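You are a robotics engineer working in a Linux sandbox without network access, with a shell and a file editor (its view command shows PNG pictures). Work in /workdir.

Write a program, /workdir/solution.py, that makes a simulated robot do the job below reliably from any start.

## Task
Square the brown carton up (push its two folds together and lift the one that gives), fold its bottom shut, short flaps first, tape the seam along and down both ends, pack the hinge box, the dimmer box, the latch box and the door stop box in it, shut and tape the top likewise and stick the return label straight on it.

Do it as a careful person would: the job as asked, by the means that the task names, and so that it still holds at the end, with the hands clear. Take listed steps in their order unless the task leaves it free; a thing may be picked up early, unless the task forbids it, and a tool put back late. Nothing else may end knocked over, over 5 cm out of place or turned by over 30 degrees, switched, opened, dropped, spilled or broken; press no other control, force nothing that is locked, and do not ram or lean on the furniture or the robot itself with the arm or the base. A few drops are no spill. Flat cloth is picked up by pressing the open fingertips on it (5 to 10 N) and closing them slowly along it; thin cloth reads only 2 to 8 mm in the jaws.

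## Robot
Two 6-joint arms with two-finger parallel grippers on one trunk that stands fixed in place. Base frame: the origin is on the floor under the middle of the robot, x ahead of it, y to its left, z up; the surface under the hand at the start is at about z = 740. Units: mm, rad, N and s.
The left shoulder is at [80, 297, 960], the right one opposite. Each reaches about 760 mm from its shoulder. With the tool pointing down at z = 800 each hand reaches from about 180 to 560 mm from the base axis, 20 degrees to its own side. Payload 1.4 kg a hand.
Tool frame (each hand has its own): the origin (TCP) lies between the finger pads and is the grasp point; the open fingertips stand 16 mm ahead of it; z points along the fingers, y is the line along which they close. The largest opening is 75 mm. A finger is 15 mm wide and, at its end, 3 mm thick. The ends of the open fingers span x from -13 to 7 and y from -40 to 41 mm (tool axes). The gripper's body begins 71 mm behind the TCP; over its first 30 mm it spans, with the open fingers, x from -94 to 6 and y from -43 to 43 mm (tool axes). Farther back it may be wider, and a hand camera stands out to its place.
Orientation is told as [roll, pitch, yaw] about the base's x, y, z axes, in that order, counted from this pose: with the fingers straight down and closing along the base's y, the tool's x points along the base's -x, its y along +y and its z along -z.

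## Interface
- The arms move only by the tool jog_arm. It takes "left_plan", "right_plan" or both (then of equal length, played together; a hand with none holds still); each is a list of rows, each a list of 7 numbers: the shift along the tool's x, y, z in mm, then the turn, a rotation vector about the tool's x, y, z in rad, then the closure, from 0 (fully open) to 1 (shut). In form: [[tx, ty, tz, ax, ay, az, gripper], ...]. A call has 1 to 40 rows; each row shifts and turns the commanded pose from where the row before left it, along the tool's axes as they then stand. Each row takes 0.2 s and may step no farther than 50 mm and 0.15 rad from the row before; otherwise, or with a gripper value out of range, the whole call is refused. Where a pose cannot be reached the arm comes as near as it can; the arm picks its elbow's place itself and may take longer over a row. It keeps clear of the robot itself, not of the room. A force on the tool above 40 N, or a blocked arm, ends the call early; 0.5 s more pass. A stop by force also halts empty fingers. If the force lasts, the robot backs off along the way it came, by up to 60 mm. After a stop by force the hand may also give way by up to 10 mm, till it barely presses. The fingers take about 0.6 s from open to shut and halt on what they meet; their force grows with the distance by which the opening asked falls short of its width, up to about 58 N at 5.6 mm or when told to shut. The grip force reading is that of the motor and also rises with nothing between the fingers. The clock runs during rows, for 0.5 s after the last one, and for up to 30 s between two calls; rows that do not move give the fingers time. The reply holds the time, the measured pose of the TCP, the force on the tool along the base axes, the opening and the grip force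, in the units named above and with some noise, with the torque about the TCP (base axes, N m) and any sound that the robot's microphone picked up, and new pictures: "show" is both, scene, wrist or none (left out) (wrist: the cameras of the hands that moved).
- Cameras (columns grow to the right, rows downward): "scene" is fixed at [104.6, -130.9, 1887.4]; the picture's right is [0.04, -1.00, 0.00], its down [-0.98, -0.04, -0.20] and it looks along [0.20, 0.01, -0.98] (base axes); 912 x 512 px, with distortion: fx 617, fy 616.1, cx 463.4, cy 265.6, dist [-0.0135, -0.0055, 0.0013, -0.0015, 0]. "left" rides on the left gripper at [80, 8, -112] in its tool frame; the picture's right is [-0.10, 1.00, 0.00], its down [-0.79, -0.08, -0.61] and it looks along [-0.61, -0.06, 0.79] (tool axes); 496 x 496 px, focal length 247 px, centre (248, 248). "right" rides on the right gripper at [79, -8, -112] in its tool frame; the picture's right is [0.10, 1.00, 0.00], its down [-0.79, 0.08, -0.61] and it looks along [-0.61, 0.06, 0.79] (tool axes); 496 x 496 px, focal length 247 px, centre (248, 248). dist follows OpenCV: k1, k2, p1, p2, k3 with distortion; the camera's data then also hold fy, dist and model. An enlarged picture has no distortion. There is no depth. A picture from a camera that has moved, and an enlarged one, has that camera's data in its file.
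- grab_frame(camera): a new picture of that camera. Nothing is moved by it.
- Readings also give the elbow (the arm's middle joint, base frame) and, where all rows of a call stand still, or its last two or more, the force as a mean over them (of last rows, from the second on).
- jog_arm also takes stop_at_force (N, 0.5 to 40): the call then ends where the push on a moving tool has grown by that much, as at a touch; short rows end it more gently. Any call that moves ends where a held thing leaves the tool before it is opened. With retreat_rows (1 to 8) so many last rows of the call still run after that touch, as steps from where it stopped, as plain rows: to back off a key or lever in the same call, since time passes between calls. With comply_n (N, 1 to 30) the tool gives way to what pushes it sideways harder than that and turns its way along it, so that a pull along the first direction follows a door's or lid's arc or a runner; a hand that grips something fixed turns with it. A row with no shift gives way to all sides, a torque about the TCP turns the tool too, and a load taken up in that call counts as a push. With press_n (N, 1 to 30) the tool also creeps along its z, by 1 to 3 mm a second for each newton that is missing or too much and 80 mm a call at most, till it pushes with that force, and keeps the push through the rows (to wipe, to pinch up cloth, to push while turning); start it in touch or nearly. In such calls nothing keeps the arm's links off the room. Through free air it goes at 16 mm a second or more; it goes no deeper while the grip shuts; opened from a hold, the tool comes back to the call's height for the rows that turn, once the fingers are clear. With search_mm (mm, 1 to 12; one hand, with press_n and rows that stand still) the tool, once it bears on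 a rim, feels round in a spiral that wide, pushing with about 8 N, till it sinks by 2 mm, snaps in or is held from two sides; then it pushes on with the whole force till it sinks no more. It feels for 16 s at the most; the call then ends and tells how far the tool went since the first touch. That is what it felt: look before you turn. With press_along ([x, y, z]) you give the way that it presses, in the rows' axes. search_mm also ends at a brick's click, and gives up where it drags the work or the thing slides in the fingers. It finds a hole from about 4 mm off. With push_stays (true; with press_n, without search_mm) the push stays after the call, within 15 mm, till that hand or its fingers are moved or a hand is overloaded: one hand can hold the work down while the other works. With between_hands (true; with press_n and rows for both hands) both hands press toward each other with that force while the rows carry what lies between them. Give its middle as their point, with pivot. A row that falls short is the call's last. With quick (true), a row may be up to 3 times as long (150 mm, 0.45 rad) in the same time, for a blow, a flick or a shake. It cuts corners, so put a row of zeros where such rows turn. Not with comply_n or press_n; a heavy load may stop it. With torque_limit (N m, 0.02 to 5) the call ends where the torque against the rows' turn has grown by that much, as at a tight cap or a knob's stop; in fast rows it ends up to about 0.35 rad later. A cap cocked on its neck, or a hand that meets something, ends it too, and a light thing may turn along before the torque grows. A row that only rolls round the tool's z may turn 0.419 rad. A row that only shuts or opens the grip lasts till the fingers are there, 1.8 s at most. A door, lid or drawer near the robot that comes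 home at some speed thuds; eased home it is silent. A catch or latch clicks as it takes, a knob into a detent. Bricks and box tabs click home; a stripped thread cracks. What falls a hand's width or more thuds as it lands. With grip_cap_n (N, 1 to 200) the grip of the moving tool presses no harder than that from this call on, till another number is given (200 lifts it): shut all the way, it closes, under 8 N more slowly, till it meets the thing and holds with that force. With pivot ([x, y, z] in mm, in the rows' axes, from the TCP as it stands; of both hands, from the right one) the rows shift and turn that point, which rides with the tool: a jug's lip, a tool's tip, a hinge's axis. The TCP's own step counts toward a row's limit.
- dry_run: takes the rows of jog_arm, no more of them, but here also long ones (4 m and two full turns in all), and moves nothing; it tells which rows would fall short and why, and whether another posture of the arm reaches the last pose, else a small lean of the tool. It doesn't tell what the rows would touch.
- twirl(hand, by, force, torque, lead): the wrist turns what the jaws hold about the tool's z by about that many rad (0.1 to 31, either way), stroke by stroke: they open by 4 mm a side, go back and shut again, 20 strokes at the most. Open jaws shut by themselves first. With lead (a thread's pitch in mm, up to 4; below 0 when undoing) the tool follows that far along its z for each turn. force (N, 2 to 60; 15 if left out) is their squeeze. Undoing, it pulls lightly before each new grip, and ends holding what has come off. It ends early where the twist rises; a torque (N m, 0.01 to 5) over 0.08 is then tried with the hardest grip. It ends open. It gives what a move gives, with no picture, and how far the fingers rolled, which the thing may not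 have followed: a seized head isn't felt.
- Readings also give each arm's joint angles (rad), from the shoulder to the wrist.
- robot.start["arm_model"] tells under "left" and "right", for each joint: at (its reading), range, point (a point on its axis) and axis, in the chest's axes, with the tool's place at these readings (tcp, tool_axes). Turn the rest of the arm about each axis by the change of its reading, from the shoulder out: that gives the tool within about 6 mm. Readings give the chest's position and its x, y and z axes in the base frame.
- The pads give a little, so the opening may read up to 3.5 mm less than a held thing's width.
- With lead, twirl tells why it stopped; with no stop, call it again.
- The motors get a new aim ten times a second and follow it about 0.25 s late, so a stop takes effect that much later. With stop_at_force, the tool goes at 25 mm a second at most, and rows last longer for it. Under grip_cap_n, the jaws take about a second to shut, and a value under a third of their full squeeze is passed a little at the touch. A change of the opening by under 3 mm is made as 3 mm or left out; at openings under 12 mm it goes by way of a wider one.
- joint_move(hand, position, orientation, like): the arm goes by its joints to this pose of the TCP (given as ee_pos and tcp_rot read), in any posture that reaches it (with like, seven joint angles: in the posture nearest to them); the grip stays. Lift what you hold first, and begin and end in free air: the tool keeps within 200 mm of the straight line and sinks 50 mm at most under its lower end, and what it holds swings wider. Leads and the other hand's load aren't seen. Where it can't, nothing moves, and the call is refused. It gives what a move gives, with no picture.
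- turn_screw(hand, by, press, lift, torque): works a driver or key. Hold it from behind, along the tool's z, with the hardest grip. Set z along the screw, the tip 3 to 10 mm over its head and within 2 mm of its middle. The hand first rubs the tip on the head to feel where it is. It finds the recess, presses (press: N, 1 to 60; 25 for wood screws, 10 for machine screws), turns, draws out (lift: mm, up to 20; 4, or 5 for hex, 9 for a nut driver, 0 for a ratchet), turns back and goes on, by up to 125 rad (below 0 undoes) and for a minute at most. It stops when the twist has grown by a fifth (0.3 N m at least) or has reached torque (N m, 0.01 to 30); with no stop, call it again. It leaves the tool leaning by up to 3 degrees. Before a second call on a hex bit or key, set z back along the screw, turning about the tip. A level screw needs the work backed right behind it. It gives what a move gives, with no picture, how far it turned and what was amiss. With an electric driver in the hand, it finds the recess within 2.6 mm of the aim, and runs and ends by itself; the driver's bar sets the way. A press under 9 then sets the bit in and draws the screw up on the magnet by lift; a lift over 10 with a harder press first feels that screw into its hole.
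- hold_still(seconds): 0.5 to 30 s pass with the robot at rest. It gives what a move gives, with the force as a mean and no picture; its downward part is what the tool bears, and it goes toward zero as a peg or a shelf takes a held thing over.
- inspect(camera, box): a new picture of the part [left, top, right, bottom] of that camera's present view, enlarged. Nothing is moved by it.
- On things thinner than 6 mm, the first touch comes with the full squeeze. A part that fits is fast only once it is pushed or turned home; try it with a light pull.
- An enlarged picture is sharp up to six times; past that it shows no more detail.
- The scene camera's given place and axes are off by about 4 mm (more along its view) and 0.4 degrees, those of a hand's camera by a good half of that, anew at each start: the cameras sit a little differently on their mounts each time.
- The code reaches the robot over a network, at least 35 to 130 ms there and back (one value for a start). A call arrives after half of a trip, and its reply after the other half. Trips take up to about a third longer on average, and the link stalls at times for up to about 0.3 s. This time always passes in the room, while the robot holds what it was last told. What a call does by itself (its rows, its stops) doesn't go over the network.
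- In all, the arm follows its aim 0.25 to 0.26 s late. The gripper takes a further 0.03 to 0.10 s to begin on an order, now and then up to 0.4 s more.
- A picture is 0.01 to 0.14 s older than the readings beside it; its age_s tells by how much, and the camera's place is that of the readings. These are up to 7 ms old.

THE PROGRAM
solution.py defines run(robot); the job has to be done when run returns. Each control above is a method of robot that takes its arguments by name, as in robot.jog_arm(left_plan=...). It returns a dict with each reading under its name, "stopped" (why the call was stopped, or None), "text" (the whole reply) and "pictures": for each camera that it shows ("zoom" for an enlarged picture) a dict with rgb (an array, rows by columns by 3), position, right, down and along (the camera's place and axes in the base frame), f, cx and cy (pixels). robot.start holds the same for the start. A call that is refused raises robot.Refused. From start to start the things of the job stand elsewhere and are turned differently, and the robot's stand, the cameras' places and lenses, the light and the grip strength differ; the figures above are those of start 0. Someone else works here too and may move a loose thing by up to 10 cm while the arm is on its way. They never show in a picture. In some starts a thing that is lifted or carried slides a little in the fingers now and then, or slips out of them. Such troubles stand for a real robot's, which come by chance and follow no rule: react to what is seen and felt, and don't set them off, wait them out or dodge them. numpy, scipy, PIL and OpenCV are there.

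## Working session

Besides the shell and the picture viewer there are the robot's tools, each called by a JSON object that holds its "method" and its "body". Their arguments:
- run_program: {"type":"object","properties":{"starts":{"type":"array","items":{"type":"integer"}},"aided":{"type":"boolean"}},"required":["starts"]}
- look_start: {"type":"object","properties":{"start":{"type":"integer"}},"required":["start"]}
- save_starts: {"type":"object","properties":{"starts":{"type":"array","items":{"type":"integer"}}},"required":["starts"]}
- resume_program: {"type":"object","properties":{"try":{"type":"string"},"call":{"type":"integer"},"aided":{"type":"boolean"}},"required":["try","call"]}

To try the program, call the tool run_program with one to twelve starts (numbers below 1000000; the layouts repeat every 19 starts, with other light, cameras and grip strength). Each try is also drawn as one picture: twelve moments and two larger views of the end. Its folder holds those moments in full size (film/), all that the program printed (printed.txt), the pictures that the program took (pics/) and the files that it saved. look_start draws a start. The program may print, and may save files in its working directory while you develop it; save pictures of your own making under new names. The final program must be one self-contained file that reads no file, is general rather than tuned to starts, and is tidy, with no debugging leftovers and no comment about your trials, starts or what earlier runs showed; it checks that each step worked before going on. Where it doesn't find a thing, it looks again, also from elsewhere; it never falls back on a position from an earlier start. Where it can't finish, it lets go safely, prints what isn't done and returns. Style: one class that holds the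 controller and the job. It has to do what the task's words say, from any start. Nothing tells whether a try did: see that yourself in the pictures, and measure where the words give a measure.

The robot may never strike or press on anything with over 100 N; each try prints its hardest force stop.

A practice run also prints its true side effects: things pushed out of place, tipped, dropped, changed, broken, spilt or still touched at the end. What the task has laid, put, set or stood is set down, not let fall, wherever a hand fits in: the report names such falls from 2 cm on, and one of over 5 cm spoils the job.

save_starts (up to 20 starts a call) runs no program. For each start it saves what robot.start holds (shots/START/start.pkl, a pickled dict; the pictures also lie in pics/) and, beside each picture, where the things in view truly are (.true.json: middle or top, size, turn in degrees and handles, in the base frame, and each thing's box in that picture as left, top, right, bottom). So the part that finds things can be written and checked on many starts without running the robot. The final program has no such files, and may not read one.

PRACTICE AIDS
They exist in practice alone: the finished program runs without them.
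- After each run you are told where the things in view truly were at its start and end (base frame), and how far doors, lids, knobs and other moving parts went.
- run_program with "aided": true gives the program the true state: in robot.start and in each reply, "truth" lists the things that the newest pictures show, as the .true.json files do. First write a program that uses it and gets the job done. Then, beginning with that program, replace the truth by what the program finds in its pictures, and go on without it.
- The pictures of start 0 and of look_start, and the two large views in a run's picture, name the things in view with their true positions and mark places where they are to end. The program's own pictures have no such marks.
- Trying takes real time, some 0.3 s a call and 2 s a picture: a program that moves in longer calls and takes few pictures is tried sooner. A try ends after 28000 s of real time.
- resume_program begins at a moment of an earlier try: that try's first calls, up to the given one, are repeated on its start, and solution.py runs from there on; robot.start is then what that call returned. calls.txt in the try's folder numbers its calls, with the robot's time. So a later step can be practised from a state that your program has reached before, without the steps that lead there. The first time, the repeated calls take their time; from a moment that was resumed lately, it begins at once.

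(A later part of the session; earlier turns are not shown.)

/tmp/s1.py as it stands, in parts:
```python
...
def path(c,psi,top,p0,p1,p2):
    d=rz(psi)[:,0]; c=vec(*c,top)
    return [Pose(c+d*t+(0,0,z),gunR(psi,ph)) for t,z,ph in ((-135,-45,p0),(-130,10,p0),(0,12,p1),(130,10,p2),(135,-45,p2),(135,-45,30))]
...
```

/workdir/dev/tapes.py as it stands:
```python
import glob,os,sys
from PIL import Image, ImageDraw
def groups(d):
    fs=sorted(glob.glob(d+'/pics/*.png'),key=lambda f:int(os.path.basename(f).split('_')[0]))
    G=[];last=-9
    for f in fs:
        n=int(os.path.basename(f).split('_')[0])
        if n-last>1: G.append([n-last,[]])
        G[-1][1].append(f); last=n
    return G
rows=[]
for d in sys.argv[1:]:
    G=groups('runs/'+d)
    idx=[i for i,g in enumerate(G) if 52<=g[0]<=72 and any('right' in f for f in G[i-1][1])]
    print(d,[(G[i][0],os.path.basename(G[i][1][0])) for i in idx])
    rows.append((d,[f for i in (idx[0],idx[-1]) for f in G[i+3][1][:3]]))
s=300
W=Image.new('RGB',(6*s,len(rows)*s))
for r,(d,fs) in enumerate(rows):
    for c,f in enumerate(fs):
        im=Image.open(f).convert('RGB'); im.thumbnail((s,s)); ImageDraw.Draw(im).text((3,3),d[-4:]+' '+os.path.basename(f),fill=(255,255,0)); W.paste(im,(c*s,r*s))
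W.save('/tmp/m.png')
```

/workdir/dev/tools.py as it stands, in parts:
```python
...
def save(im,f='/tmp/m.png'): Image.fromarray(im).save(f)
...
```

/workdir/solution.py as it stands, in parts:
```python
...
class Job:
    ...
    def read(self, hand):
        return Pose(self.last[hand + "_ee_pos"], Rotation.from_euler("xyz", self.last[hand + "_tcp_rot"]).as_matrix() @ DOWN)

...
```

View /tmp/m.png

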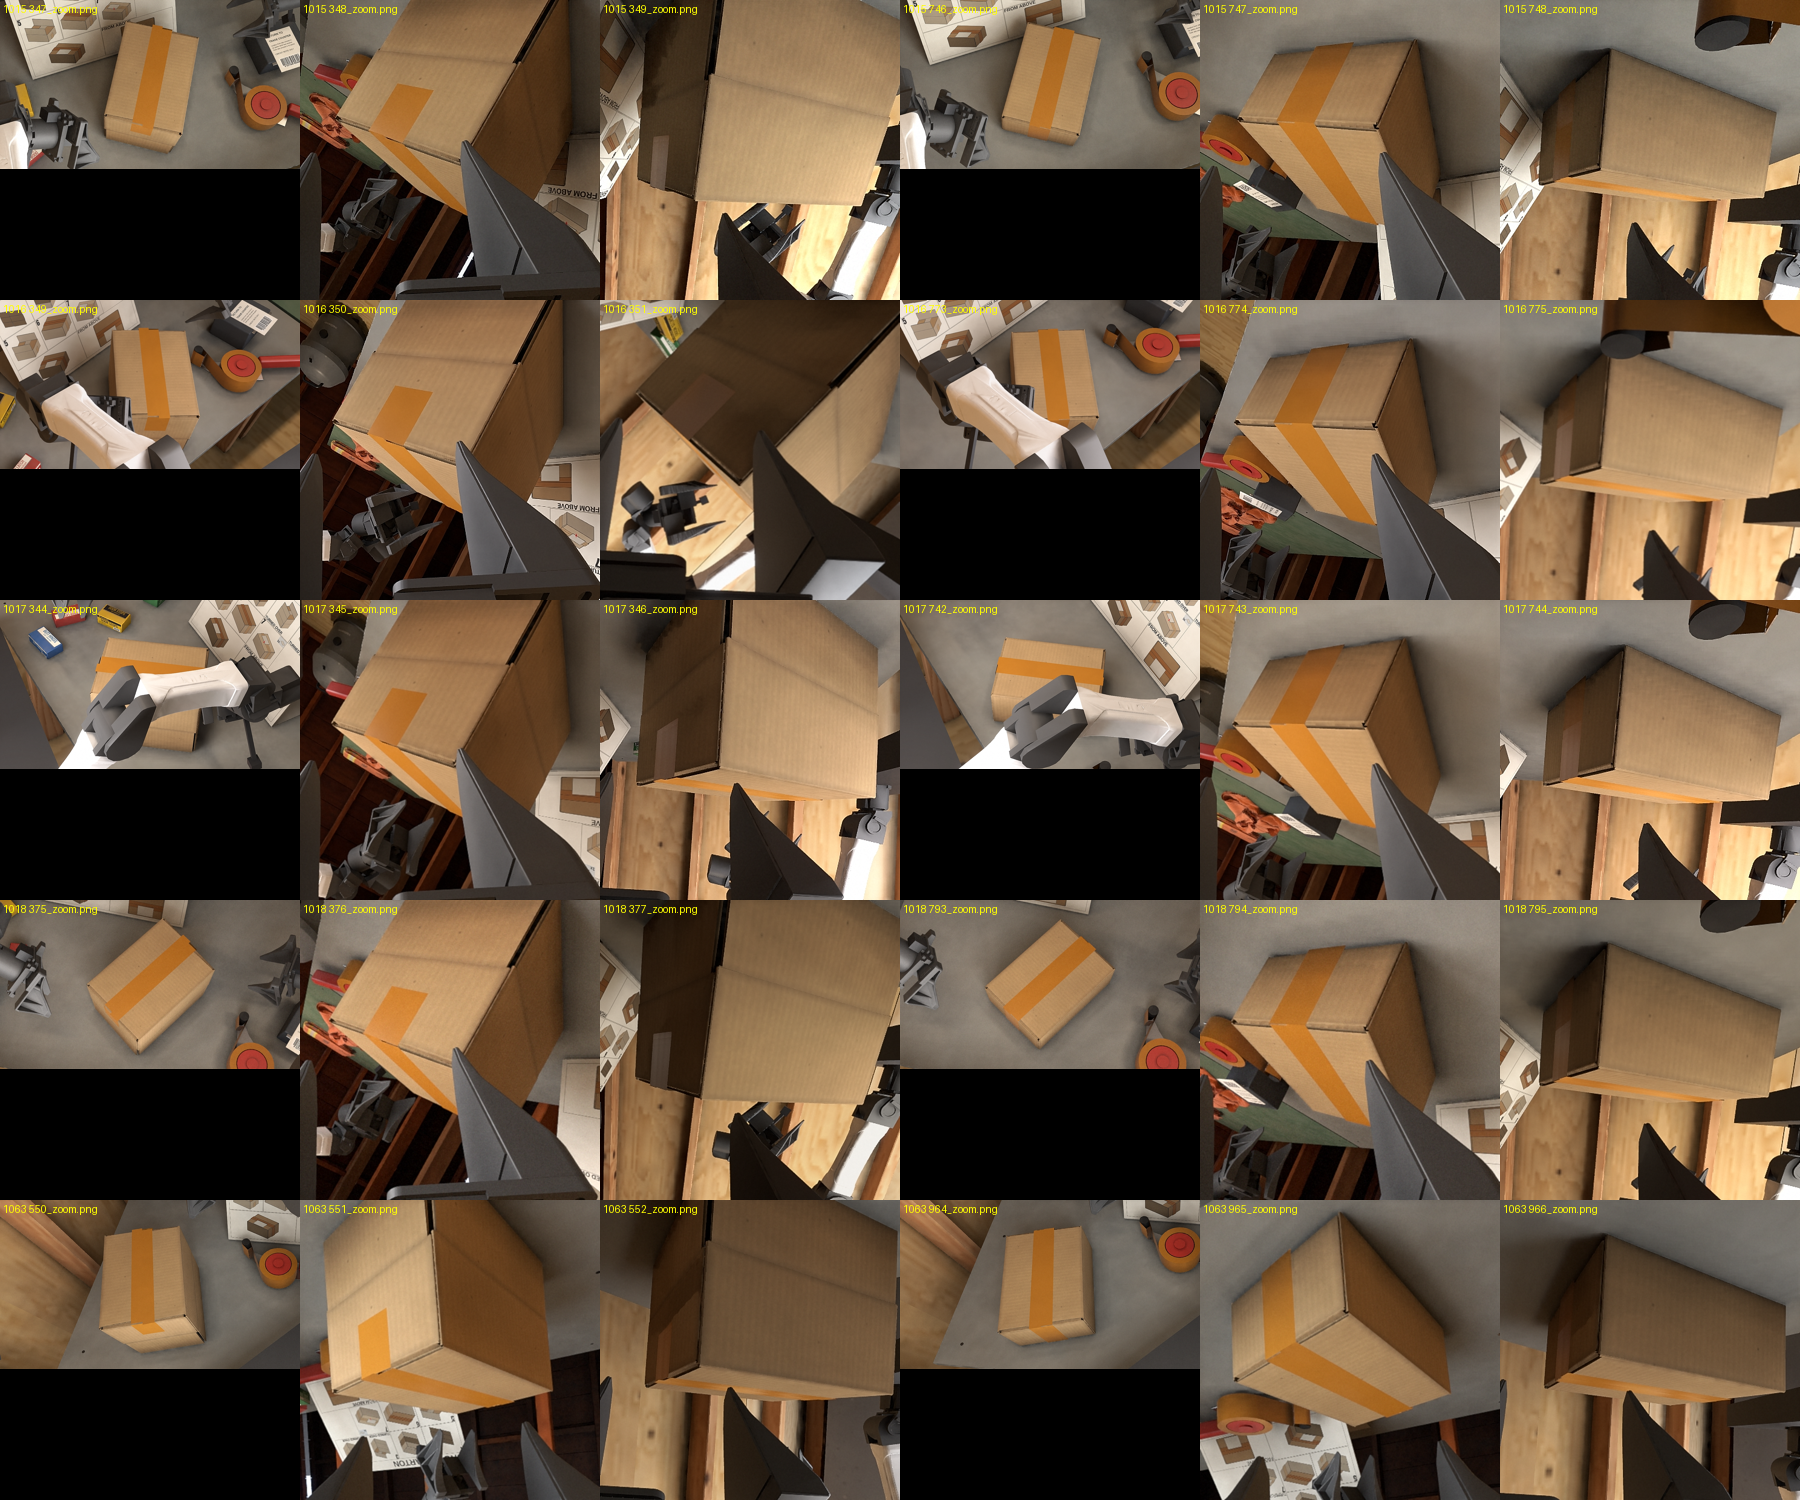

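```bash
cd /workdir && sed -n 1298,1440p solution.py; sed -n 1913,2000p solution.py
```

```text
    # ---- taking things and setting them down

    def carry(self, hand, name, hold):
        """Note what the hand holds, and its pose from the thing's spot."""
        shape = self.shape[name]
        self.hold[hand], self.carried[hand], self.things[name] = hold, name, []
        self.load[hand], self.held[hand] = (shape.weight, hold.inv()(shape.middle)), placed(hold.inv(), shape.balls)

    def unload(self, hand, spot=None):
        name = self.carried[hand]
        self.put(name, spot or self.spots[name])
        self.carried[hand] = self.load[hand] = self.held[hand] = None

    def gripping(self, hand):
        return self.width(hand) > 6 and self.last[hand + "_grasp_force"] > 4

    def still_holds(self, hand):
        size = self.shape[self.carried[hand]].looks[0].size
        return self.gripping(hand) and size[1] - 6.5 < self.width(hand) < abs(self.hold[hand].R[1:, 1]) @ size[1:] + 6.5

    def gape(self, name, grasp):
        """How wide the fingers open for a grasp."""
        return min(75, max(55, self.shape[name].width + 16 + 50 * abs(grasp.R[2, 1])))

    def take(self, hand, name, grasp):
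        """Grip a thing and lift it. Returns False if it is seen to lie elsewhere, so that the grasp has to be planned anew."""
        goal, opening = self.spots[name] @ grasp, self.gape(name, grasp)
        up, room = self.way_up(hand, goal, opening, self.blocks())
        self.travel(hand, goal + up, opening)
        moved, goal = self.find(name), self.spots[name] @ grasp
        if moved > 20 or self.rate(hand, [goal, goal + up], self.blocks(), opening) < min(room, 2) - 6:
            return False
        self.travel(hand, goal + up, opening)
        goal += self.settle(within=1.5, **{hand: goal + 0.55 * up})[hand]
        self.go(hand, goal, speed=50, rest=1)
        self.jaws(hand, 0, rest=6, grip_cap_n=self.shape[name].squeeze)
        hold = self.spots[name].inv() @ self.at(hand)
        self.carry(hand, name, hold + grasp.R[:, 1] * ((grasp.p - hold.p) @ grasp.R[:, 1]))
        self.need(self.still_holds(hand), "the %s was missed" % name)
        up = self.way_up(hand, self.spots[name] @ self.hold[hand], None, self.blocks("table"))[0]
        self.need(self.go(hand, goal + up, speed=60, rest=2) and self.still_holds(hand), "the %s slipped out" % name)
        return True

    def set_down(self, hand, spot=None):
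        """Set the held thing down on a spot or else in the carton, and go back up."""
        def plan():
            if not spot:
                return self.way_in()
            up = self.way_up(hand, spot @ self.hold[hand], None, self.blocks("table"))[0]
            return [spot + up + 5 * UP, spot + up * 12 / up[2], spot]

        name = self.carried[hand]
        self.travel(hand, plan()[0] @ self.hold[hand], speed=170)
        self.find_held(hand)
        places = plan()
        poses = [place @ self.hold[hand] for place in places]
        trim = self.settle(within=2, **{hand: poses[0]})[hand]
        for pose in poses[1:-1]:
            self.need(self.go(hand, pose + trim, speed=80, rest=1), "the %s slipped out" % name)
            self.on_track(hand, within=16)
            trim += np.clip(0.7 * (pose.p - self.at(hand).p), -4, 4)
        self.go(hand, poses[-1] + trim, speed=40)
        self.load[hand] = None
        self.go(hand, poses[-1] + trim * (1, 1, 0) - 3 * UP, rest=2)
        self.need(spot or self.at(hand).p[2] < poses[-1].p[2] + 10, "the %s landed on something" % name)
        self.release(hand, places[-1])
        self.go(hand, poses[-1] + self.way_up(hand, poses[-1], None, self.blocks("table"))[0] if spot else poses[-2::-1], speed=90)

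    def release(self, hand, spot=None):
        opening = max(45, self.shape[self.carried[hand]].width + 7)
        self.unload(hand, spot)
        self.jaws(hand, opening, grip_cap_n=200)

    def put_back(self, hand):
        """Lower the held thing onto the spot that it came from. It may hang askew, so the hand feels when it bears."""
        pose = self.spots[self.carried[hand]] @ self.hold[hand]
        self.travel(hand, self.raised(hand, 104, pose), speed=170)
        for up in range(92, -5, -12):
            if not self.go(hand, pose + up * UP, speed=60) or self.miss(hand)[2] > 12:
                break
        self.release(hand)
        self.go(hand, self.raised(hand, 70), speed=90)

    def slide(self, name, start, end, force, **points):
        """Slide a flat thing along the table under fingertips that press on it, each on one of some points of its top."""
        ways = {}
        for hand in points:
            def way(point, dip, roll):
                spots = [start + 30 * UP] + [start.toward(end, t) for t in np.linspace(0, 1, 13)]
                return [tip_at(spot(point), pointing(heading(spot(point) - BASE[hand]), dip, roll)) for spot in spots]

            options = product(points[hand], (65, 52, 78, 42, 33, 25, 92, 108), (0, 45, -45, 90, -90))
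            ways[hand] = way(*self.choose(hand, way, options, self.blocks(name), 0, touching=30, enough=14, what="the " + name))
        self.travel_both(**{h: (way[0], 0) for h, way in ways.items()})
        self.need((self.find_carton() if name == "carton" else self.find(name)) < 14, "the %s was moved" % name)
        self.travel_both(**{h: (way[0], 0) for h, way in ways.items()})
        trim = self.settle(within=2, **{h: way[1] + 6 * UP for h, way in ways.items()})
        self.move(**{h: way[1] + trim[h] - 9 * UP for h, way in ways.items()}, speed=30)
        for k in (1, *range(1, 14), 13):
            poses = {h: way[k] + np.clip(self.at(h)(0, 0, 16) - way[k](0, 0, 16) - 1, -12, 6) * UP for h, way in ways.items()}
            self.firm(**{h: pose.pushing(-force * UP, pose(0, 0, 16)) for h, pose in poses.items()}, cap=0.75 * force, free=dict.fromkeys(ways, UP))
        self.ease()
        self.move(**{h: [way[-1], self.raised(h, 45, way[-1])] for h, way in ways.items()}, speed=60)
        self.put(name, end)

    def back_off(self, *hands):
        """Stop pushing and draw the hands up. What they still carry is put back, and what they have lost is looked for."""
        names = [self.carried[h] for h in hands if self.carried[h]]
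        for hand in hands:
            if self.carried[hand] and not self.gripping(hand):
                self.unload(hand)
        self.ease(*hands)
        self.point.update({h: vec(0, 0, 16) for h in hands})
        self.move(**{h: self.at(h) for h in hands}, rest=3,
                  grip={h: min(self.grip[h], 0.6) for h in hands if not self.carried[h] and self.width(h) > 1})
        for hand in hands:
            tip = self.aim(hand)(0, 0, 16)
            rise = max(60, TABLE + 225 - tip[2]) if self.in_carton(tip) else 60
            self.go(hand, [self.raised(hand, rise * t) for t in (1 / 3, 2 / 3, 1)], speed=80)
        for hand in hands:
            if self.carried[hand]:
                self.put_back(hand)
        for name in names:
            self.find(name)

    def repeat(self, step, done, what, hands=HANDS, tries=5):
        """Take a step till its result is there. After a mishap the hands back off first."""
        mishap = False
        for attempt in range(tries + 1):
            try:
                if mishap:
                    self.back_off(*hands)
                mishap = False
                if done():
                    return
                if attempt < tries:
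                    step()
            except Failed as trouble:
                print("While %s, %s." % (what, trouble))
                mishap = True
        raise Failed("%s did not succeed" % what)

    # ---- where the work is done
    # ---- the tape gun

    def gun_room(self, grasp, *spots, beat=-999.0):
        """How much room the right hand has to grip the gun on these spots."""
        return min(self.way_up("right", spot @ grasp, 55, self.blocks("gun") + self.shape["gun"].blocks(spot), beat)[1] for spot in spots)

    def gun_grasp(self, *spots):
        return self.best(Gun.GRASPS, lambda grasp, beat: self.gun_room(grasp, *spots, beat=max(beat, -8)), 3)

    def handy_spot(self, spot, others):
        """The spot if the hand has room to grip and lift the gun there, or else the first such among others near it."""
        def gap(spot, *without):
            return distance(placed(spot, self.shape["gun"].balls), self.blocks("table", "gun", *without))

        def rating(end, beat):
            clear = min(self.on_table(end.p) - 50, gap(end + 40 * UP), *[gap(spot.toward(end, t), "trunk") - 3 for t in (0.4, 0.7, 1)])
            return clear if clear <= beat else min(clear, self.gun_grasp(end, self.rest)[1])

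        if gap(spot + 40 * UP) > -12 and self.gun_grasp(spot, self.rest)[1] > -2:
            return spot
        return self.best(others, rating, 3)[0]

    def move_gun(self, spot):
        """Carry the gun to a spot. Where the hand can't grip it, it is slid out first."""
        def step():
            if not self.carried["right"]:
                here, drags = self.spots["gun"], product((15, 30, 45, 60, 75, 100, 140), range(0, 360, 10))
                handy = self.handy_spot(here, (Gun.dragged(here, far * rz(bearing)[:, 0]) for far, bearing in drags))
                if handy is not here:
                    self.slide("gun", here, handy, 8, right=[Gun.TOP])
                    self.watch("right", handy.p)
                    return self.find("gun")
                grasp, room = self.gun_grasp(handy, spot)
                if not self.take("right", "gun", grasp):
                    return
            self.set_down("right", spot)
            self.find("gun")

        self.repeat(step, lambda: self.spots["gun"].off(spot, 120) < 28 and not self.carried["right"], "moving the tape gun", ["right"], 7)

    def gun_rest(self):
        """A place where the gun lies turned so that the hand can grip it both ways round."""
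        blocks = self.blocks("table", "gun") + self.lane

        def rating(spot, beat):
            place = spot @ Gun.LYING
            worst = min(self.on_table(spot.p) - 30, self.on_table(place.p), *[distance(placed(place + up * UP, Gun.BALLS), blocks) - 6 for up in (0, 45)])
            way = [spot @ grasp + up * UP for grasp in (Gun.BACKHAND, Gun.FOREHAND) for up in (0, 75)] if worst > beat else []
            return min(worst, self.rate("right", way, blocks, 55, beat=beat))

        places = [spot_at(x, y, yaw) for x, y, yaw in
                  sorted(product(range(220, 640, 20), range(-620, -150, 20), range(-110, 131, 10)), key=lambda o: np.hypot(o[0] - 350, o[1] + 300))]
        place, room = self.best(places, rating, 14)
        self.need(room > 0, "there is no room to turn the tape gun")
        return place

    def plan_stroke(self, carton, hold, blocks):
        """The gun's tilt down the last wall, the left hand's pose that steadies the carton meanwhile, and their rating."""
        hold = Gun.LYING.inv() @ hold
        kept, self.held["right"] = self.held["right"], placed(hold.inv(), Gun.BALLS)
        found = []
        for tilt in (52, 46, 60, 70):
            way = [carton @ Pose((0, y, z), Gun.upright(t)) @ hold for y, z, t in ((-150, 10, 5), (-135, 70, 5), (142, 70, tilt), (142, 12, tilt))]
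            other = np.vstack([self.balls("right", pose, 20) for pose in way[2:]])
            poses = (tip_at(carton(66, y, Carton.HALF[2] + 3), pointing(bearing, dip, roll))
                     for dip, roll, y, bearing in product((48, 36, 26), (0, -45, -90), (20, 70, -30), (-85, -100, -70)))
            steady, rating = self.best(poses, lambda p, beat: self.rate("left", [p], blocks, 0, other, beat=beat), 15)
            found.append((tilt, steady, min(rating, self.rate("right", way, blocks, 20))))
            if found[-1][2] >= 15:
                break
        self.held["right"] = kept
        return max(found, key=lambda plan: plan[2])

    def find_seam(self):
        """Measure the shut carton, and set it true by the dark line between its flaps."""
        views = self.views_of(self.carton.pose.p, 260)
        self.find_carton(views)
        lines = vec([[(x, y, self.carton.height + Carton.HALF[2]) for y in range(-110, 111, 4)] for x in (-5, 0, 5)])

        def turned(x, turn):
            return self.carton.spot @ Pose((x + 94 * sin(turn), 0, 0), rz(turn))

        def darkness(change, _):
            pixels, seen = views[0].sees(turned(*change)(lines))
            shade = np.log(views[0].sample(pixels, views[0].rgb).mean(2) + 8.0)
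            return np.mean(seen.all(0) * np.clip(shade[::2].min(0) - shade[1], 0, 0.5))

        (x, turn), dark = self.best(product(range(-14, 15), np.arange(-7, 7.5, 0.5)), darkness, 1)
```

```bash
cd /workdir && cat > dev/inside.py <<'E'
import glob,os,sys
from PIL import Image, ImageDraw
exec(open('dev/tapes.py').read().split('rows=[]')[0])
s=380; D=sys.argv[1:]
W=Image.new('RGB',(4*s,((len(D)+3)//4)*s))
for r,d in enumerate(D):
    G=groups('runs/'+d)
    i=[i for i,g in enumerate(G) if g[0]>72][-1]
    f=[g for g in G[:i] if len(g[1])>=6][-1][1][1]
    im=Image.open(f).convert('RGB'); im.thumbnail((s,s)); ImageDraw.Draw(im).text((3,3),d[-4:]+' '+os.path.basename(f),fill=(255,255,0)); W.paste(im,(r%4*s,r//4*s))
W.save('/tmp/m.png')
E
python3 dev/inside.py $(ls runs | grep ^114_); grep -n "carton was moved" -B8 -A3 solution.py; grep -n "rooms\|def rating(.*beat" solution.py
```

```text
919-            self.watch(OTHER[first], self.carton.pose.p)
920-        for hand in sorted(goals, key=gaps.get, reverse=True):
921-            self.travel(hand, *goals[hand])
922-
923-    def approach_carton(self, **goals):
924-        """Bring hands to their (pose, opening) at the carton, and see that it is still where it was. Gives it as seen from there."""
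925-        self.travel_both(**goals)
926-        was = self.carton
927:        self.need(self.find_carton() < 14, "the carton was moved")
928-        seen = self.carton
929-        self.put_carton(was)
930-        self.travel_both(**goals)
945:        def rating(goal, beat):
1927:        def rating(end, beat):
1957:        def rating(spot, beat):
2144:        def rating(place, beat):
2180:        def rating(option, beat):
2289:        (hold, (steep, dip, style), rooms), room = self.best(plans, lambda plan, _: min(plan[2]), 5)
```

View /tmp/m.png

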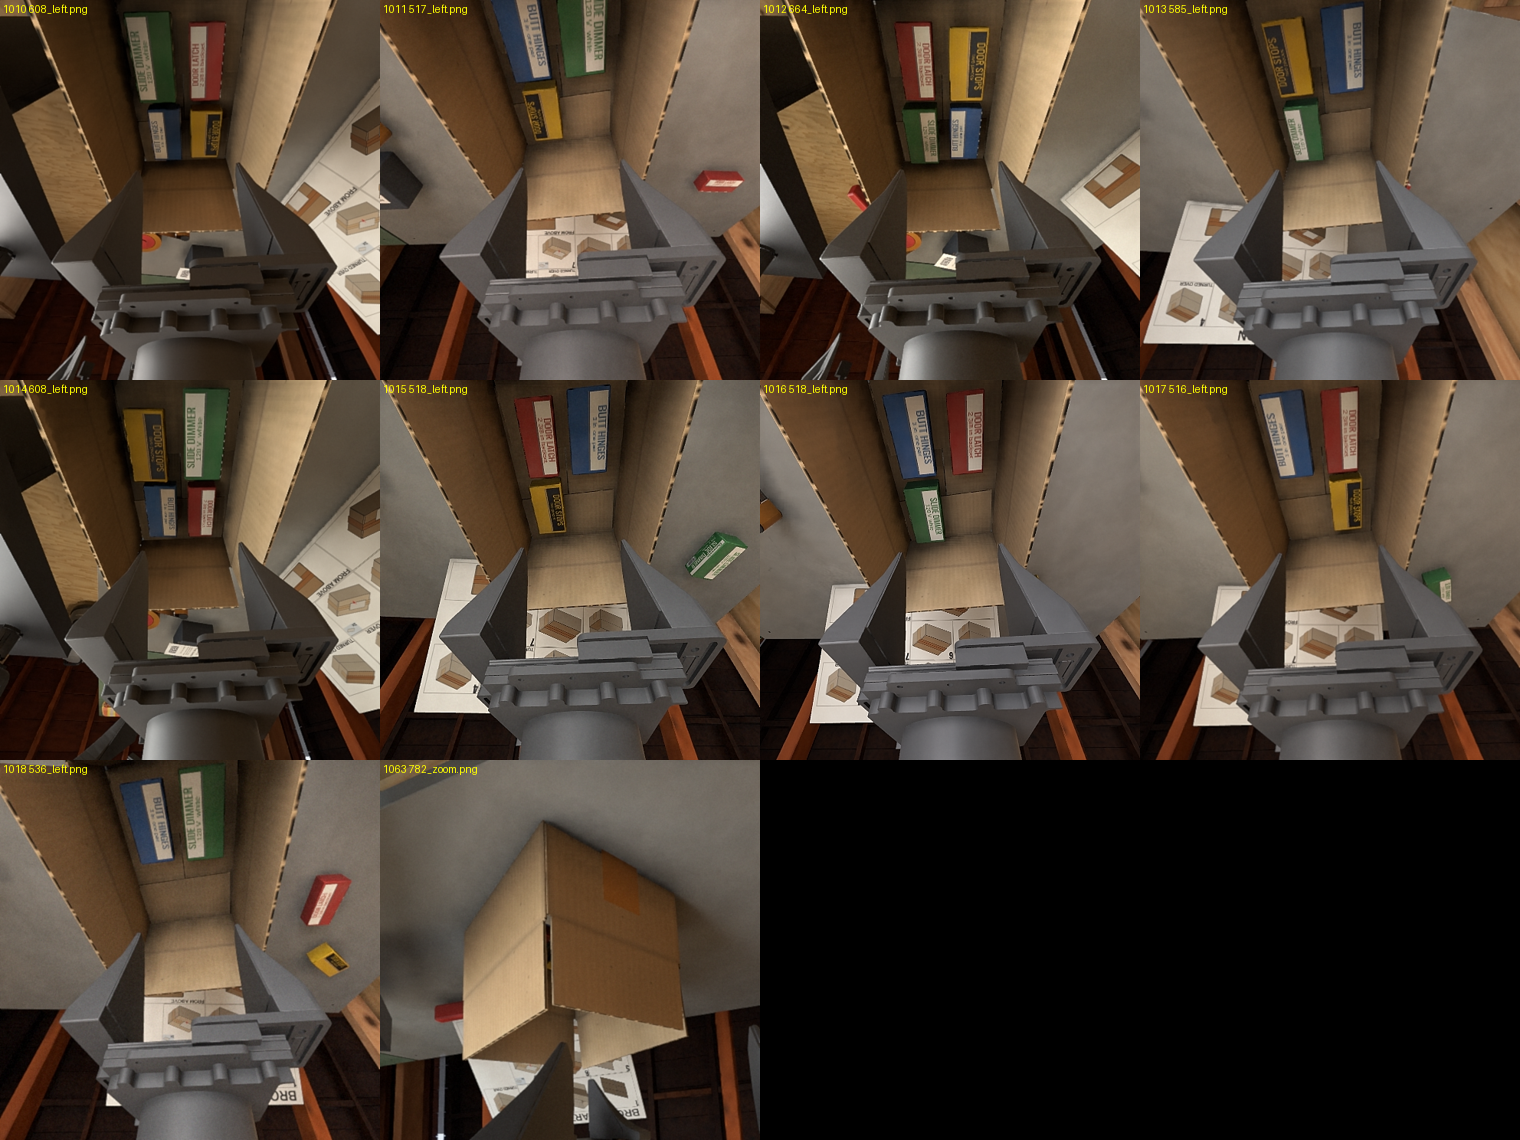

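```bash
cd /workdir && sed -i "s/    f=\[g for g in G\[:i\].*/    f=[f for g in G[:i] for f in g[1] if 'zoom' not in f][-1]/" dev/inside.py && python3 dev/inside.py $(ls runs | grep ^114_)
```

```text
(no output)
```

View /tmp/m.png

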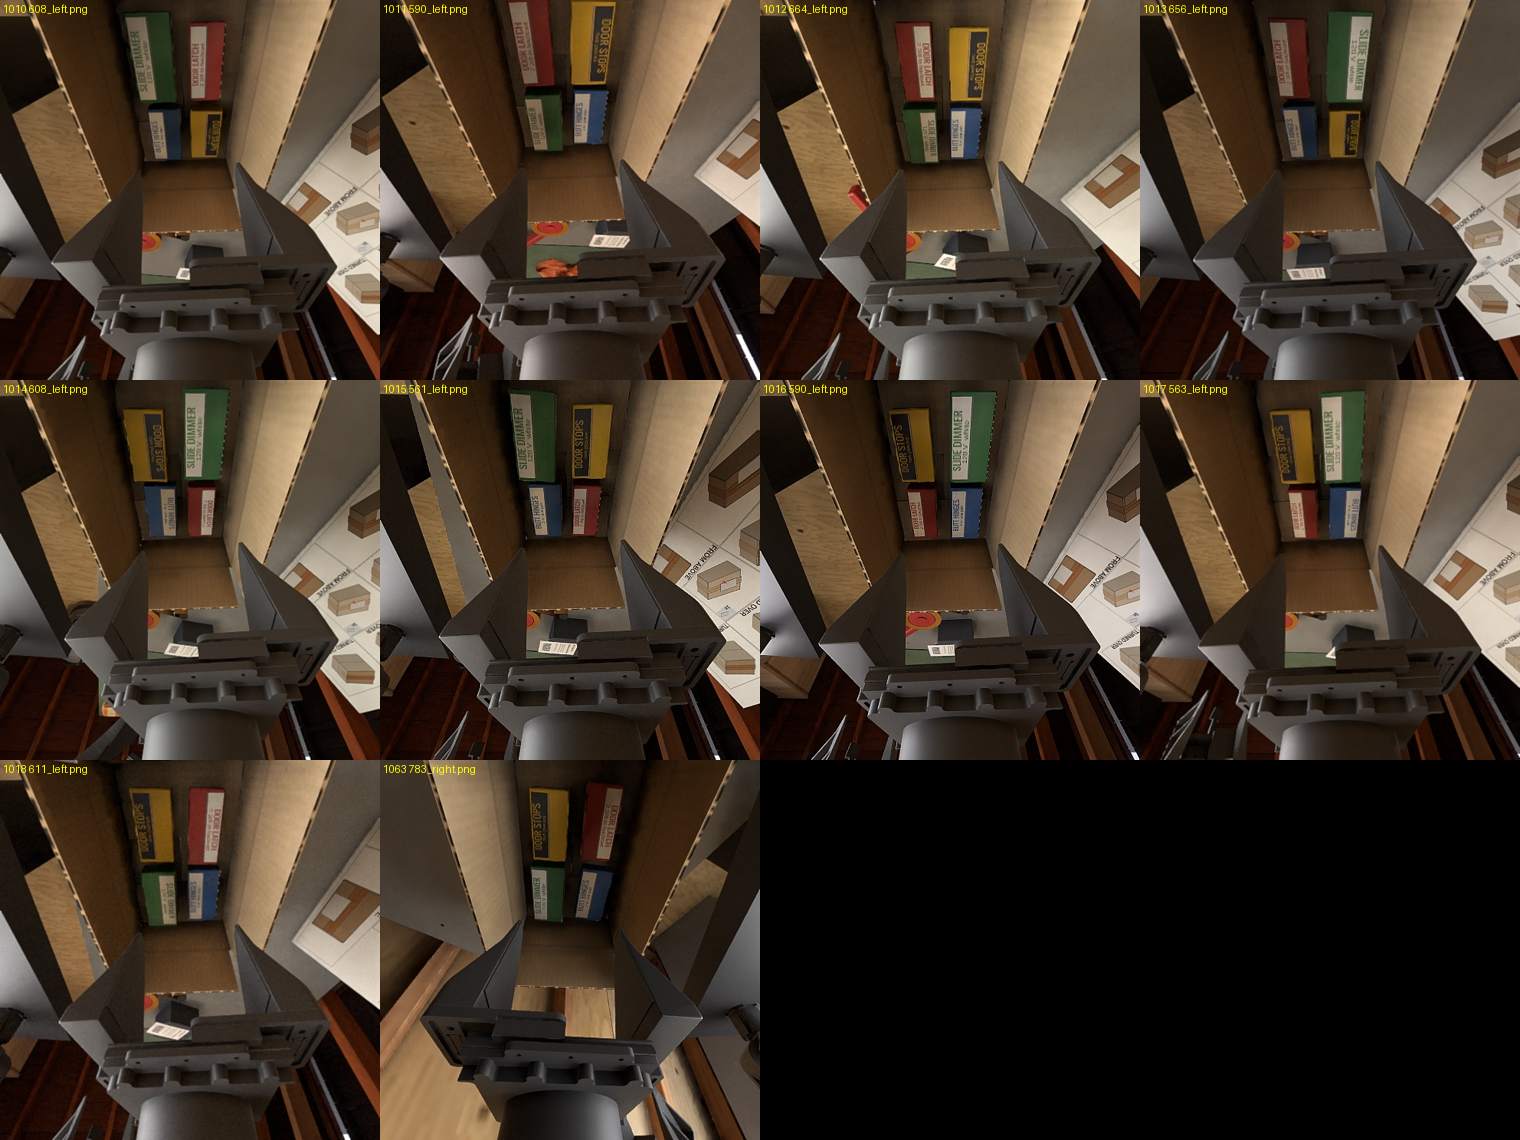

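```bash
cd /workdir && python3 - <<'E'
import os
exec(open('dev/tapes.py').read().split('rows=[]')[0])
for d in ('114_start1013','114_start1063','114_start1015'):
    print(d,' '.join('%s(%d)'%(os.path.basename(g[1][0]).split('_')[0],len(g[1])) for g in groups('runs/'+d)))
E
sed -n 1718,1912p solution.py
```

```text
114_start1013 000(3) 003(2) 007(2) 010(2) 014(2) 017(2) 021(2) 024(3) 029(3) 041(2) 052(3) 057(3) 083(3) 089(3) 095(2) 127(3) 133(3) 167(3) 171(3) 181(3) 192(3) 196(3) 201(3) 213(3) 219(3) 227(3) 233(3) 316(3) 325(2) 329(3) 389(3) 401(3) 406(3) 411(3) 416(3) 422(3) 453(3) 457(3) 468(6) 475(3) 487(3) 501(6) 508(3) 521(3) 536(6) 543(3) 553(6) 560(3) 570(3) 584(6) 591(3) 602(3) 611(5) 617(3) 628(3) 641(3) 645(3) 655(3) 659(3) 664(3) 744(3) 754(2) 759(3) 816(3) 827(3) 832(3) 837(3) 841(3) 853(3) 863(3) 868(3) 873(3) 879(6) 886(3) 900(3) 924(6)
114_start1063 000(3) 003(2) 007(2) 010(2) 014(2) 017(2) 021(2) 024(3) 030(1) 033(1) 037(1) 041(1) 044(1) 048(1) 051(2) 055(3) 067(2) 077(2) 081(3) 094(2) 105(2) 109(3) 123(2) 132(2) 136(3) 148(2) 159(2) 164(3) 170(3) 197(3) 202(3) 232(3) 238(3) 269(3) 273(3) 297(3) 301(3) 312(3) 322(3) 326(3) 331(3) 341(3) 347(3) 355(3) 360(3) 369(3) 374(3) 456(3) 466(2) 470(3) 530(3) 540(3) 546(3) 550(3) 554(3) 559(3) 590(3) 594(3) 604(3) 608(3) 617(6) 625(3) 635(3) 649(6) 657(3) 669(3) 684(9) 694(3) 704(6) 711(3) 722(3) 736(6) 743(3) 753(3) 768(3) 772(3) 781(6) 789(3) 794(3) 874(3) 882(2) 886(3) 943(3) 954(3) 960(3) 964(3) 968(3) 979(3) 990(3) 994(3) 999(3) 1005(6) 1013(3) 1026(3) 1051(6)
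114_start1015 000(3) 004(2) 007(2) 011(2) 014(2) 018(2) 021(2) 025(3) 031(3) 037(3) 073(3) 079(3) 115(3) 119(3) 130(3) 139(3) 145(3) 149(3) 162(3) 168(3) 253(3) 262(2) 267(3) 326(3) 336(3) 342(3) 347(3) 352(3) 357(3) 387(3) 391(3) 403(6) 410(3) 419(3) 433(9) 443(3) 453(3) 465(9) 475(3) 485(6) 492(3) 502(3) 517(6) 524(3) 534(3) 547(3) 551(3) 560(4) 565(2) 568(3) 573(3) 653(3) 663(2) 667(3) 724(3) 736(3) 741(3) 746(3) 750(3) 760(3) 770(3) 775(3) 781(3) 787(6) 794(3) 807(3) 831(6)
    # ---- flaps

    NEAR_STYLES = [(cant, y, lean) for cants in ((18, 25), (32,)) for y, lean in ((-5, 20), (-20, 15), (-35, 10), (-62, 0), (-35, 20), (-70, 10))
                   for cant in cants]

    @staticmethod
    def astride(hand, wall, lean, cant=0.0):
        """Tool axes that point down a wall and close across it, the wrist leaning toward the shoulder."""
        along = wall.R[:, 1] * np.sign(wall.R[:, 1] @ (wall.p - BASE[hand]))
        return rot(wall.R[:, 1] * np.radians(cant)) @ pointing(heading(along), 90 - lean)

    def pinch(self, *hands):
        self.move(**{h: self.aim(h) for h in hands}, grip=1.0, rest=3, grip_cap_n=200)
        self.need(min(self.width(h) for h in hands) > 1.0, "a flap was missed")

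    def let_go(self, hand, opening=40, rise=50):
        self.jaws(hand, opening, rest=1)
        self.go(hand, [self.raised(hand, rise / 2), self.raised(hand, rise)], speed=100)

    def take_ends(self, spot, hands=HANDS):
        """Pinch the short flaps and set the carton square on a spot."""
        stages, grasps = [self.carton] + [self.carton.moved(self.carton.spot.toward(spot, t), 90) for t in np.linspace(0.125, 1, 8)], {}
        for hand in hands:
            def way(lean, k=HANDS.index(hand)):
                poses = [Pose(c.flap(k)(0, SIDE[hand] * 27, 74), self.astride(hand, c.wall(k)[0], lean)) for c in stages]
                return [poses[0] + (0, 0, 40)] + poses

            grasps[hand] = way(*self.choose(hand, way, product((20, 28, 36, 44, 12, 52)), self.blocks("carton", *self.packed()), 55,
                                            enough=6, least=-4, what="taking a short flap"))
        self.approach_carton(**{h: (grasps[h][0], 55) for h in hands})
        self.move(**{h: grasps[h][1] for h in hands}, speed=70)
        self.pinch(*hands)
        self.move(**{h: grasps[h][2:] for h in hands}, speed=60, spin=20, rest=1)
        self.put_carton(stages[-1])
        self.point = {h: vec(0, 0, 16) for h in HANDS}

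    def tuck(self, hand, k):
        """Push a short flap in, far enough past shut to make up for its springing back. The other hand holds the carton."""
        wall, other = self.carton.wall(k)[0], OTHER[hand]
        hold = self.aim(other).ahead(0)

        def opening(angle):
            """Wide enough for the flap's edge to pass the inner finger."""
            return np.interp(angle, (0, 48, 100, 122), (4, 52, 52, 36))

        def pose(lean, angle):
            radius, flap = np.interp(angle, (100, 134), (60, 36)), self.carton.flap(k, 1, angle)
            point = flap(0, SIDE[hand] * (32 - 0.8 * lean), radius)
            goal = tip_at(point - wall.R[:, 0] * opening(angle) / 2, self.astride(hand, wall, lean))
            return goal.pushing(-flap.R[:, 0] * min(240, 15 * angle) / radius, point)

        lean, = self.choose(hand, lambda lean: [pose(lean, a) for a in (30, 85, 134)], product((10, 14, 18, 26)),
                            self.blocks("carton", *self.packed()) + self.carton.blocks()[6:8], 36, self.balls(other), enough=4, least=-8, what="a short flap")
        angles = [a for a in (5, 12, 20, 30, 42, 55, 70, 85, 100, 112, 122) if a > self.carton.upper[k]]
        if angles[0] > 30:
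            self.travel(hand, self.raised(hand, 40, pose(lean, angles[0] - 15)), 52)
        for angle in angles + ([127, 128] if self.packed() else [130, 134]):
            goal = pose(lean, angle)
            self.firm(**{hand: goal, other: hold.pushing(-goal.push[:3] * (1, 1, 0) - 5 * UP)}, free={other: UP},
                      grip={hand: 1 - opening(angle) / 75})
            self.on_track(hand, within=24)
            self.carton.upper[k] = max(0, angle - 52)
        self.ease()
        self.move(**{hand: [pose(lean, 112), pose(lean, 85).ahead(0)], other: hold}, speed=90)
        self.let_go(hand, 36, 100)
        self.carton.upper[k] = 78

    def keel(self, cant):
        """The shut right fingers with their long back edge level on both short flaps."""
        R = self.carton.pose.R @ rz(90) @ rx(cant) @ pointing(0, 50, 180)
        return Pose(self.carton.pose(-22, 52, Carton.SHORT + 1) - R @ vec(-8, 0, 16), R)

    def on_side(self, k, y, R, angle, opening=0.0, push=0.0, slant=0.0):
        """The outer pad's end on a long flap, pushing down on it at a slant toward the seam."""
        side = 1 - 2 * (k % 2)
        point = self.carton.flap(k, 1, angle)(min(opening, 2), side * y, 66)
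        outward = R[:, 1] * np.sign(side * R[:, 1] @ self.carton.pose.R[:, 0])
        force = self.carton.pose.R @ ry(side * slant) @ UP * -push
        return tip_at(point - outward * opening / 2, R).pushing(force, point)

    def on_far(self, lean, angle, tilt, *push):
        return self.on_side(2, 94, self.carton.pose.R @ ry(-tilt) @ pointing(-90, 90 - lean), angle, *push)

    def on_near(self, cant, y, lean, angle, *push):
        return self.on_side(3, y, self.carton.pose.R @ ry(-cant) @ pointing(90, 90 - lean, 180), angle, *push)

    def fold_in(self):
        """Fold the short flaps in and the far flap half over them, and turn the carton onto the spot for taping.
        The hands stay on the long flaps."""
        upright = [hand for hand, angle in zip(HANDS, self.carton.upper) if angle < 30]
        if upright:
            self.take_ends(self.fold_spot, upright)
        if self.carton.upper[0] < 75:
            self.tuck("left", 0)
        around, far, near = self.blocks("carton", *self.packed()), self.on_far, self.on_near

        def turned(pose, t=1.0, spot=self.tape_spot):
            turn = self.carton.spot.toward(spot, t) @ self.carton.spot.inv()
            return Pose(turn(pose.p), turn.R @ pose.R, np.r_[turn.R @ pose.push[:3], turn.R @ pose.push[3:]])

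        def turn_to(spot, *hands):
            self.move(**{h: [turned(self.aim(h), t, spot) for t in np.linspace(0.125, 1, 8)] for h in hands}, speed=50, spin=15, rest=1)
            self.put_carton(self.carton.moved(spot))

        lean, = self.choose("left", lambda lean: [far(lean, -10, -10), far(lean, 42, 42), turned(far(lean, 42, 42))],
                            product((42, 36, 30, 24)), around, 20, enough=6, what="the far flap")
        bent = min(self.carton.upper[2], 42)
        self.travel("left", far(lean, bent, bent) + 45 * self.carton.flap(2, 1, bent).R[:, 2], 56)
        self.go("left", far(lean, bent, bent), speed=70)
        self.pinch("left")
        if self.carton.upper[3] > 14:  # the near flap is bent in already and keeps the short ones down
            self.go("left", [far(lean, angle, angle, 0, 4, 8) for angle in np.linspace(bent, 42, 4)], speed=60, spin=25)
            return turn_to(self.tape_spot, "left")
        if not upright:
            self.go("left", [far(lean, angle, angle) for angle in np.linspace(bent, 0, 5)], speed=60, spin=25)
            turn_to(self.fold_spot, "left")
        carton = self.carton
        self.go("left", far(lean, -10, -10), speed=60)  # leant out, so that the short flap doesn't rub on it
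        carton.upper[2] = 0
        if carton.upper[1] < 75:
            self.tuck("right", 1)
        keel = self.keel(*self.choose("right", lambda cant: [self.keel(cant) + up * UP for up in (100, 0)], product((0, -8, -14)),
                                      around + Carton(carton.spot, carton.height).blocks()[6:8], 0, enough=4, least=-8, what="the short flaps"))
        self.travel("right", keel + 100 * UP, 0)
        self.point["right"] = keel.inv()(carton.pose(-22, 0, Carton.SHORT))
        for up, force in ((15, 0), (2, 2), (0, 3), (0, 3)):
            self.firm(right=(keel + up * UP).pushing(-force * UP, keel(self.point["right"])), cap=5)
        self.go("left", [far(lean, angle, angle, 0, 6, 8) for angle in range(0, 43, 6)], speed=60, spin=25)
        self.on_track("left")
        self.ease()
        self.go("right", [keel + 15 * UP, keel + 95 * UP])
        carton.upper[2], self.point["right"] = Carton.SET * 42, vec(0, 0, 16)
        option = self.choose("right", lambda *o: [near(25, *o[1:], 0).ahead(-40), near(*o, 0)] + [turned(near(*o, a, 60 - a / 4)) for a in (0, 35, 90)],
                             self.NEAR_STYLES, around, 40, self.balls("left", turned(far(lean, 90, -10)), 36), enough=7, least=-6,
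                             what="the near flap")
        self.travel("right", near(25, *option[1:], 0).ahead(-40), 50)
        self.go("right", [near(*option, 0), near(*option, -option[0])], speed=70)
        self.pinch("right")
        turn_to(self.tape_spot, *HANDS)

    def fold_near(self, style, hold):
        """Push the near flap shut along its arc, no faster than it follows, while the left hand holds against it.
        Tells whether the fingertip has kept its place on the flap."""
        carton, angle, shifted = self.carton, self.carton.upper[3], self.miss("left")
        start = self.on_near(*style, angle - 25, 60)
        self.ease()
        if start.off(self.aim("right"), 0) > 100:
            self.travel("right", self.raised("right", 35, start), 60)
        self.move(left=hold, right=start, grip={"right": 1 - 60 / 75}, speed=70, rest=1)
        for _ in range(18):
            opening = 60 - angle / 4
            goal = self.on_near(*style, angle, opening, min(7, 3 + angle / 11), np.interp(angle, (14, 56, 90), (90, 48, 0)))
            self.firm(right=goal, left=hold.pushing(-goal.push[:3] * (0.8, 0.8, 0), carton.pose(85, 30, Carton.LONG)),
                      grip={"right": 1 - opening / 75}, free={"right": UP} if angle < 50 else None)
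            lag, _, slip = (self.miss("right") - (self.miss("left") - shifted) * (1, 1, 0)) @ carton.flap(3, 1, angle).R
            if abs(slip) > 20:
                break
            carton.upper[3] = max(carton.upper[3], Carton.SET * (angle - lag) - 4)
            if angle == 90 and lag < 10:
                return True
            angle = min(90, angle + np.clip(16 - lag, 0, 11))
        return False

    def press_shut(self):
        """Fold the flaps in and press the long ones down, the near one first. The left hand stays on both."""
        shut, far, near = self.carton.upper.min() > 85, self.on_far, self.on_near
        if not shut:
            self.fold_in()
        carton, around, hold = self.carton, self.blocks("carton", *self.packed()), self.aim("left")
        lean, = self.choose("left", lambda lean: [far(lean, 42, 42), far(lean, 90, -5)], product((42, 36, 30, 24)), around, 20, enough=6,
                            what="the far flap")
        pin = far(lean, 90, 0, 46).pushing(-18 * UP, carton.pose(0, 94, Carton.LONG))
        if shut:
            self.travel("left", pin.ahead(0) + 40 * UP, 46)
            return self.go("left", [pin.ahead(0), pin], speed=60)
        left = np.vstack([self.balls("left", far(lean, *stage), stage[2]) for stage in ((42, 42, 0), (90, 0, 46))])
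        styles = sorted(self.NEAR_STYLES, key=lambda o: near(*o, -o[0]).off(self.aim("right"), 100))
        option = self.choose("right", lambda *o: [near(*o, a, 60 - a / 4) for a in (carton.upper[3], 35, 90)], styles, around, 40, left,
                             enough=2, least=-8, what="the near flap")
        self.need(any(self.fold_near(option, hold) for _ in range(3)), "the near flap did not fold")
        self.ease()
        self.move(left=hold, right=near(*option, 90, 0, 7), grip={"right": 1.0}, speed=60, rest=1)
        self.move(left=hold, right=near(*option, 90, 0, 13))
        hold = self.resting("right").pushing(-13 * UP, carton.pose(-21, option[1], Carton.LONG))
        for angle in (42, 46, 52, 60, 70, 80, 90, 90):
            opening = np.interp(angle, (42, 46, 60, 80), (0, 20, 36, 46))
            goal = far(lean, angle, np.interp(angle, (46, 80, 90), (42, 2, -3)), opening, 7, 0.6 * (90 - angle))
            self.firm(left=goal, right=hold.pushing(-goal.push[:3] * (0.7, 0.7, 0)), grip={"left": 1 - opening / 75}, free={"right": UP})
            self.on_track("left", within=22 + max(0, carton.upper[2] + 12 - angle))  # a flap that was folded before runs ahead
            carton.upper[2] = max(carton.upper[2], Carton.SET * angle)
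        self.ease()
        self.move(left=pin, right=hold.pushing(7 * UP))
        self.go("right", [hold.ahead(0), self.raised("right", 50)], speed=80)
        carton.upper[:] = 90
```

```bash
cd /workdir && python3 - <<'E'
import glob
from PIL import Image, ImageDraw
rows=[('114_start1013',[201,213,219,227,233]),('114_start1063',[331,341,347,355,360]),('114_start1063',[369,374])]
W=Image.new('RGB',(1750,3*200+3*0))
for r,(d,ns) in enumerate(rows):
    for c,n in enumerate(ns):
        f=glob.glob(f'runs/{d}/pics/{n}_*.png')[0]
        im=Image.open(f).convert('RGB'); im.thumbnail((350,350)); ImageDraw.Draw(im).text((3,3),d[-4:]+' '+str(n),fill=(255,255,0)); W.paste(im,(c*350,r*200))
W2=Image.new('RGB',(1750,600+700)); W2.paste(W,(0,0))
for r,(d,ns) in enumerate(rows[:2]):
    for c,n in enumerate(ns):
        f=glob.glob(f'runs/{d}/pics/{n+1}_*.png')[0]
        im=Image.open(f).convert('RGB'); im.thumbnail((350,350)); W2.paste(im,(c*350,600+r*350))
W2.save('/tmp/m.png')
E
sed -n 1205,1297p solution.py
```

```text
    def find(self, name):
        """Look for a thing where it was last seen, then round about, then from elsewhere. Tells how far it has moved."""
        was, radius = self.spots[name], 80 + self.shape[name].patch[2]

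        def there(views):
            return self.search(name, views, was.p, 0, 0.36) or name == "gun" and self.search(name, views, was.p, 0, 0.24, 8)

        def anywhere(views):
            return there(views) or self.search(name, views, *((was.p, 160) if name == "label" else ()))

        self.need(there(self.views_of(was.p, radius)) or self.search(name, self.views_of(was.p, radius + 120), was.p, 160)
                  or anywhere(self.look_round(was.p, 600)), "the %s is not to be seen" % name)
        return self.spots[name].off(was, radius / 3)

    def find_all(self, views):
        def look_again(name, place):
            views.extend(self.look_round(place, 600))
            return self.search(name, views, place, 340) or self.search(name, views)

        self.learn_grey(views)
        if self.search("leaflet", views) and abs(self.spots["leaflet"].yaw()) > 22:
            self.survey_aside(views, self.spots["leaflet"].yaw())
        for name in SHAPES:
            places = [self.spots.get("leaflet", spot_at(720, 0, 0))(-270, y, 0) for y in (-330, 330, 0)]
            self.need(self.search(name, views) or any(look_again(name, place) for place in places), "the %s is not to be seen" % name)
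        self.find_table(views)

    def bare(self, views, grid):
        """The views' votes on whether the table lies bare at the points of a grid."""
        votes = np.zeros(grid.shape[:2])
        for view in self.screened(views):
            pixels, seen = view.sees(grid)
            shade = np.log((view.sample(pixels, cv2.blur(view.rgb, (3, 3))) + 1.0) / view.grey)
            votes += seen * np.where((np.ptp(shade, axis=2) < 0.15) & (abs(shade.mean(2)) < 0.5), 1, -1.5)
        return votes

    def find_table(self, views):
        """The table's outline, as far as things stand on it or it is seen bare close beside them. The leaflet tells how
        it is turned. An end of the table that lies ahead of the robot is taken to have a wall behind it."""
        frame = self.spots["leaflet"]
        corners = frame.inv()(np.vstack([b.corners() for b in self.blocks("table", "trunk")]))
        low, high = corners.min(0), corners.max(0)
        grid = table_grid(np.arange(low[0] + 40, high[0], 10), np.arange(low[1] - 300, high[1] + 300, 10)) - TABLE * UP
        known = np.vstack([corners, grid[cv2.erode(self.bare(views, frame(grid)), np.ones((5, 5))) > 0]])
        self.table = cv2.convexHull(np.float32(frame(known[(known[:, 1] > low[1] - 95) & (known[:, 1] < high[1] + 95)])[:, :2]))
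        if abs(frame.yaw()) > 22:
            ahead = -np.sign(frame.yaw())
            self.things["wall"] = [Block(frame @ Pose((0, ahead * (max(ahead * known[:, 1]) + 85), 400)), (1400, 100, 800))]

    def find_carton(self, views=None):
        """Measure where the carton is, how square, and which of the guesses holds. Tells how far it has moved."""
        def measure(guess, ring):
            here = vec(*guess.spot.p[:2], guess.spot.yaw(), guess.square)
            loose = 15 if guess.square > 10 and max(*guess.upper, *guess.lower) < 70 else 0.2
            shifts = 60 * np.arange(-ring, ring + 1)
            seeds = [here + change for change in product(shifts, shifts, (0, -30, 30) if ring == 2 else (0,), (0,))]
            x, score = fit(views, lambda x: guess.moved(spot_at(*x[:3]), x[3]).blocks(), seeds, (40, 40, 20, loose))
            return guess.moved(spot_at(*x[:3]), max(x[3], 2)), score - 0.04 * (guess is not was) - 0.08 * (ring == 1)

        was, found = self.carton, []
        for ring, enough in enumerate((0.6, 0.42, 0.4)):
            views = self.screened(self.look_round(was.pose.p, 380) if ring == 2 else views or self.views_of(was.pose.p, 260), "carton")
            found += [measure(guess, ring) for guess in [was] + self.guesses]
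            carton, score = max(found, key=lambda f: f[1])
            if score > enough:
                self.put_carton(carton)
                self.guesses = []
                return carton.spot.off(was.spot, 100)
        raise Failed("the carton is not to be seen")

    def see_carton(self):
        """The carton as it is seen with both hands out of the way."""
        if self.seen_at != self.last["time"]:
            for hand in HANDS:
                self.watch(hand, self.carton.pose.p)
            self.find_carton()
            self.seen_at = self.last["time"]
        return self.carton

    def find_held(self, hand):
        """Measure how a thing sits in the hand."""
        name, tool, hold = self.carried[hand], self.at(hand), self.hold[hand]
        views = self.screened(self.views_of((tool @ hold.inv())(0, 0, 25), 50 + self.shape[name].patch[2]))

        def held(x):
            return hold @ Pose(x[:3], rot(np.radians(x[3:])))

        x, score = fit(views, lambda x: self.shape[name].parts(tool @ held(x).inv()), [(0, 0, 0, 0, pitch, 0) for pitch in (0, -8, 8)],
                       (8, 1.5, 6, 1.5, 8, 1.5), 16)
        self.need(score > 0.25 and self.still_holds(hand), "the %s is not seen in the hand" % name)
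        self.carry(hand, name, held(x))
```

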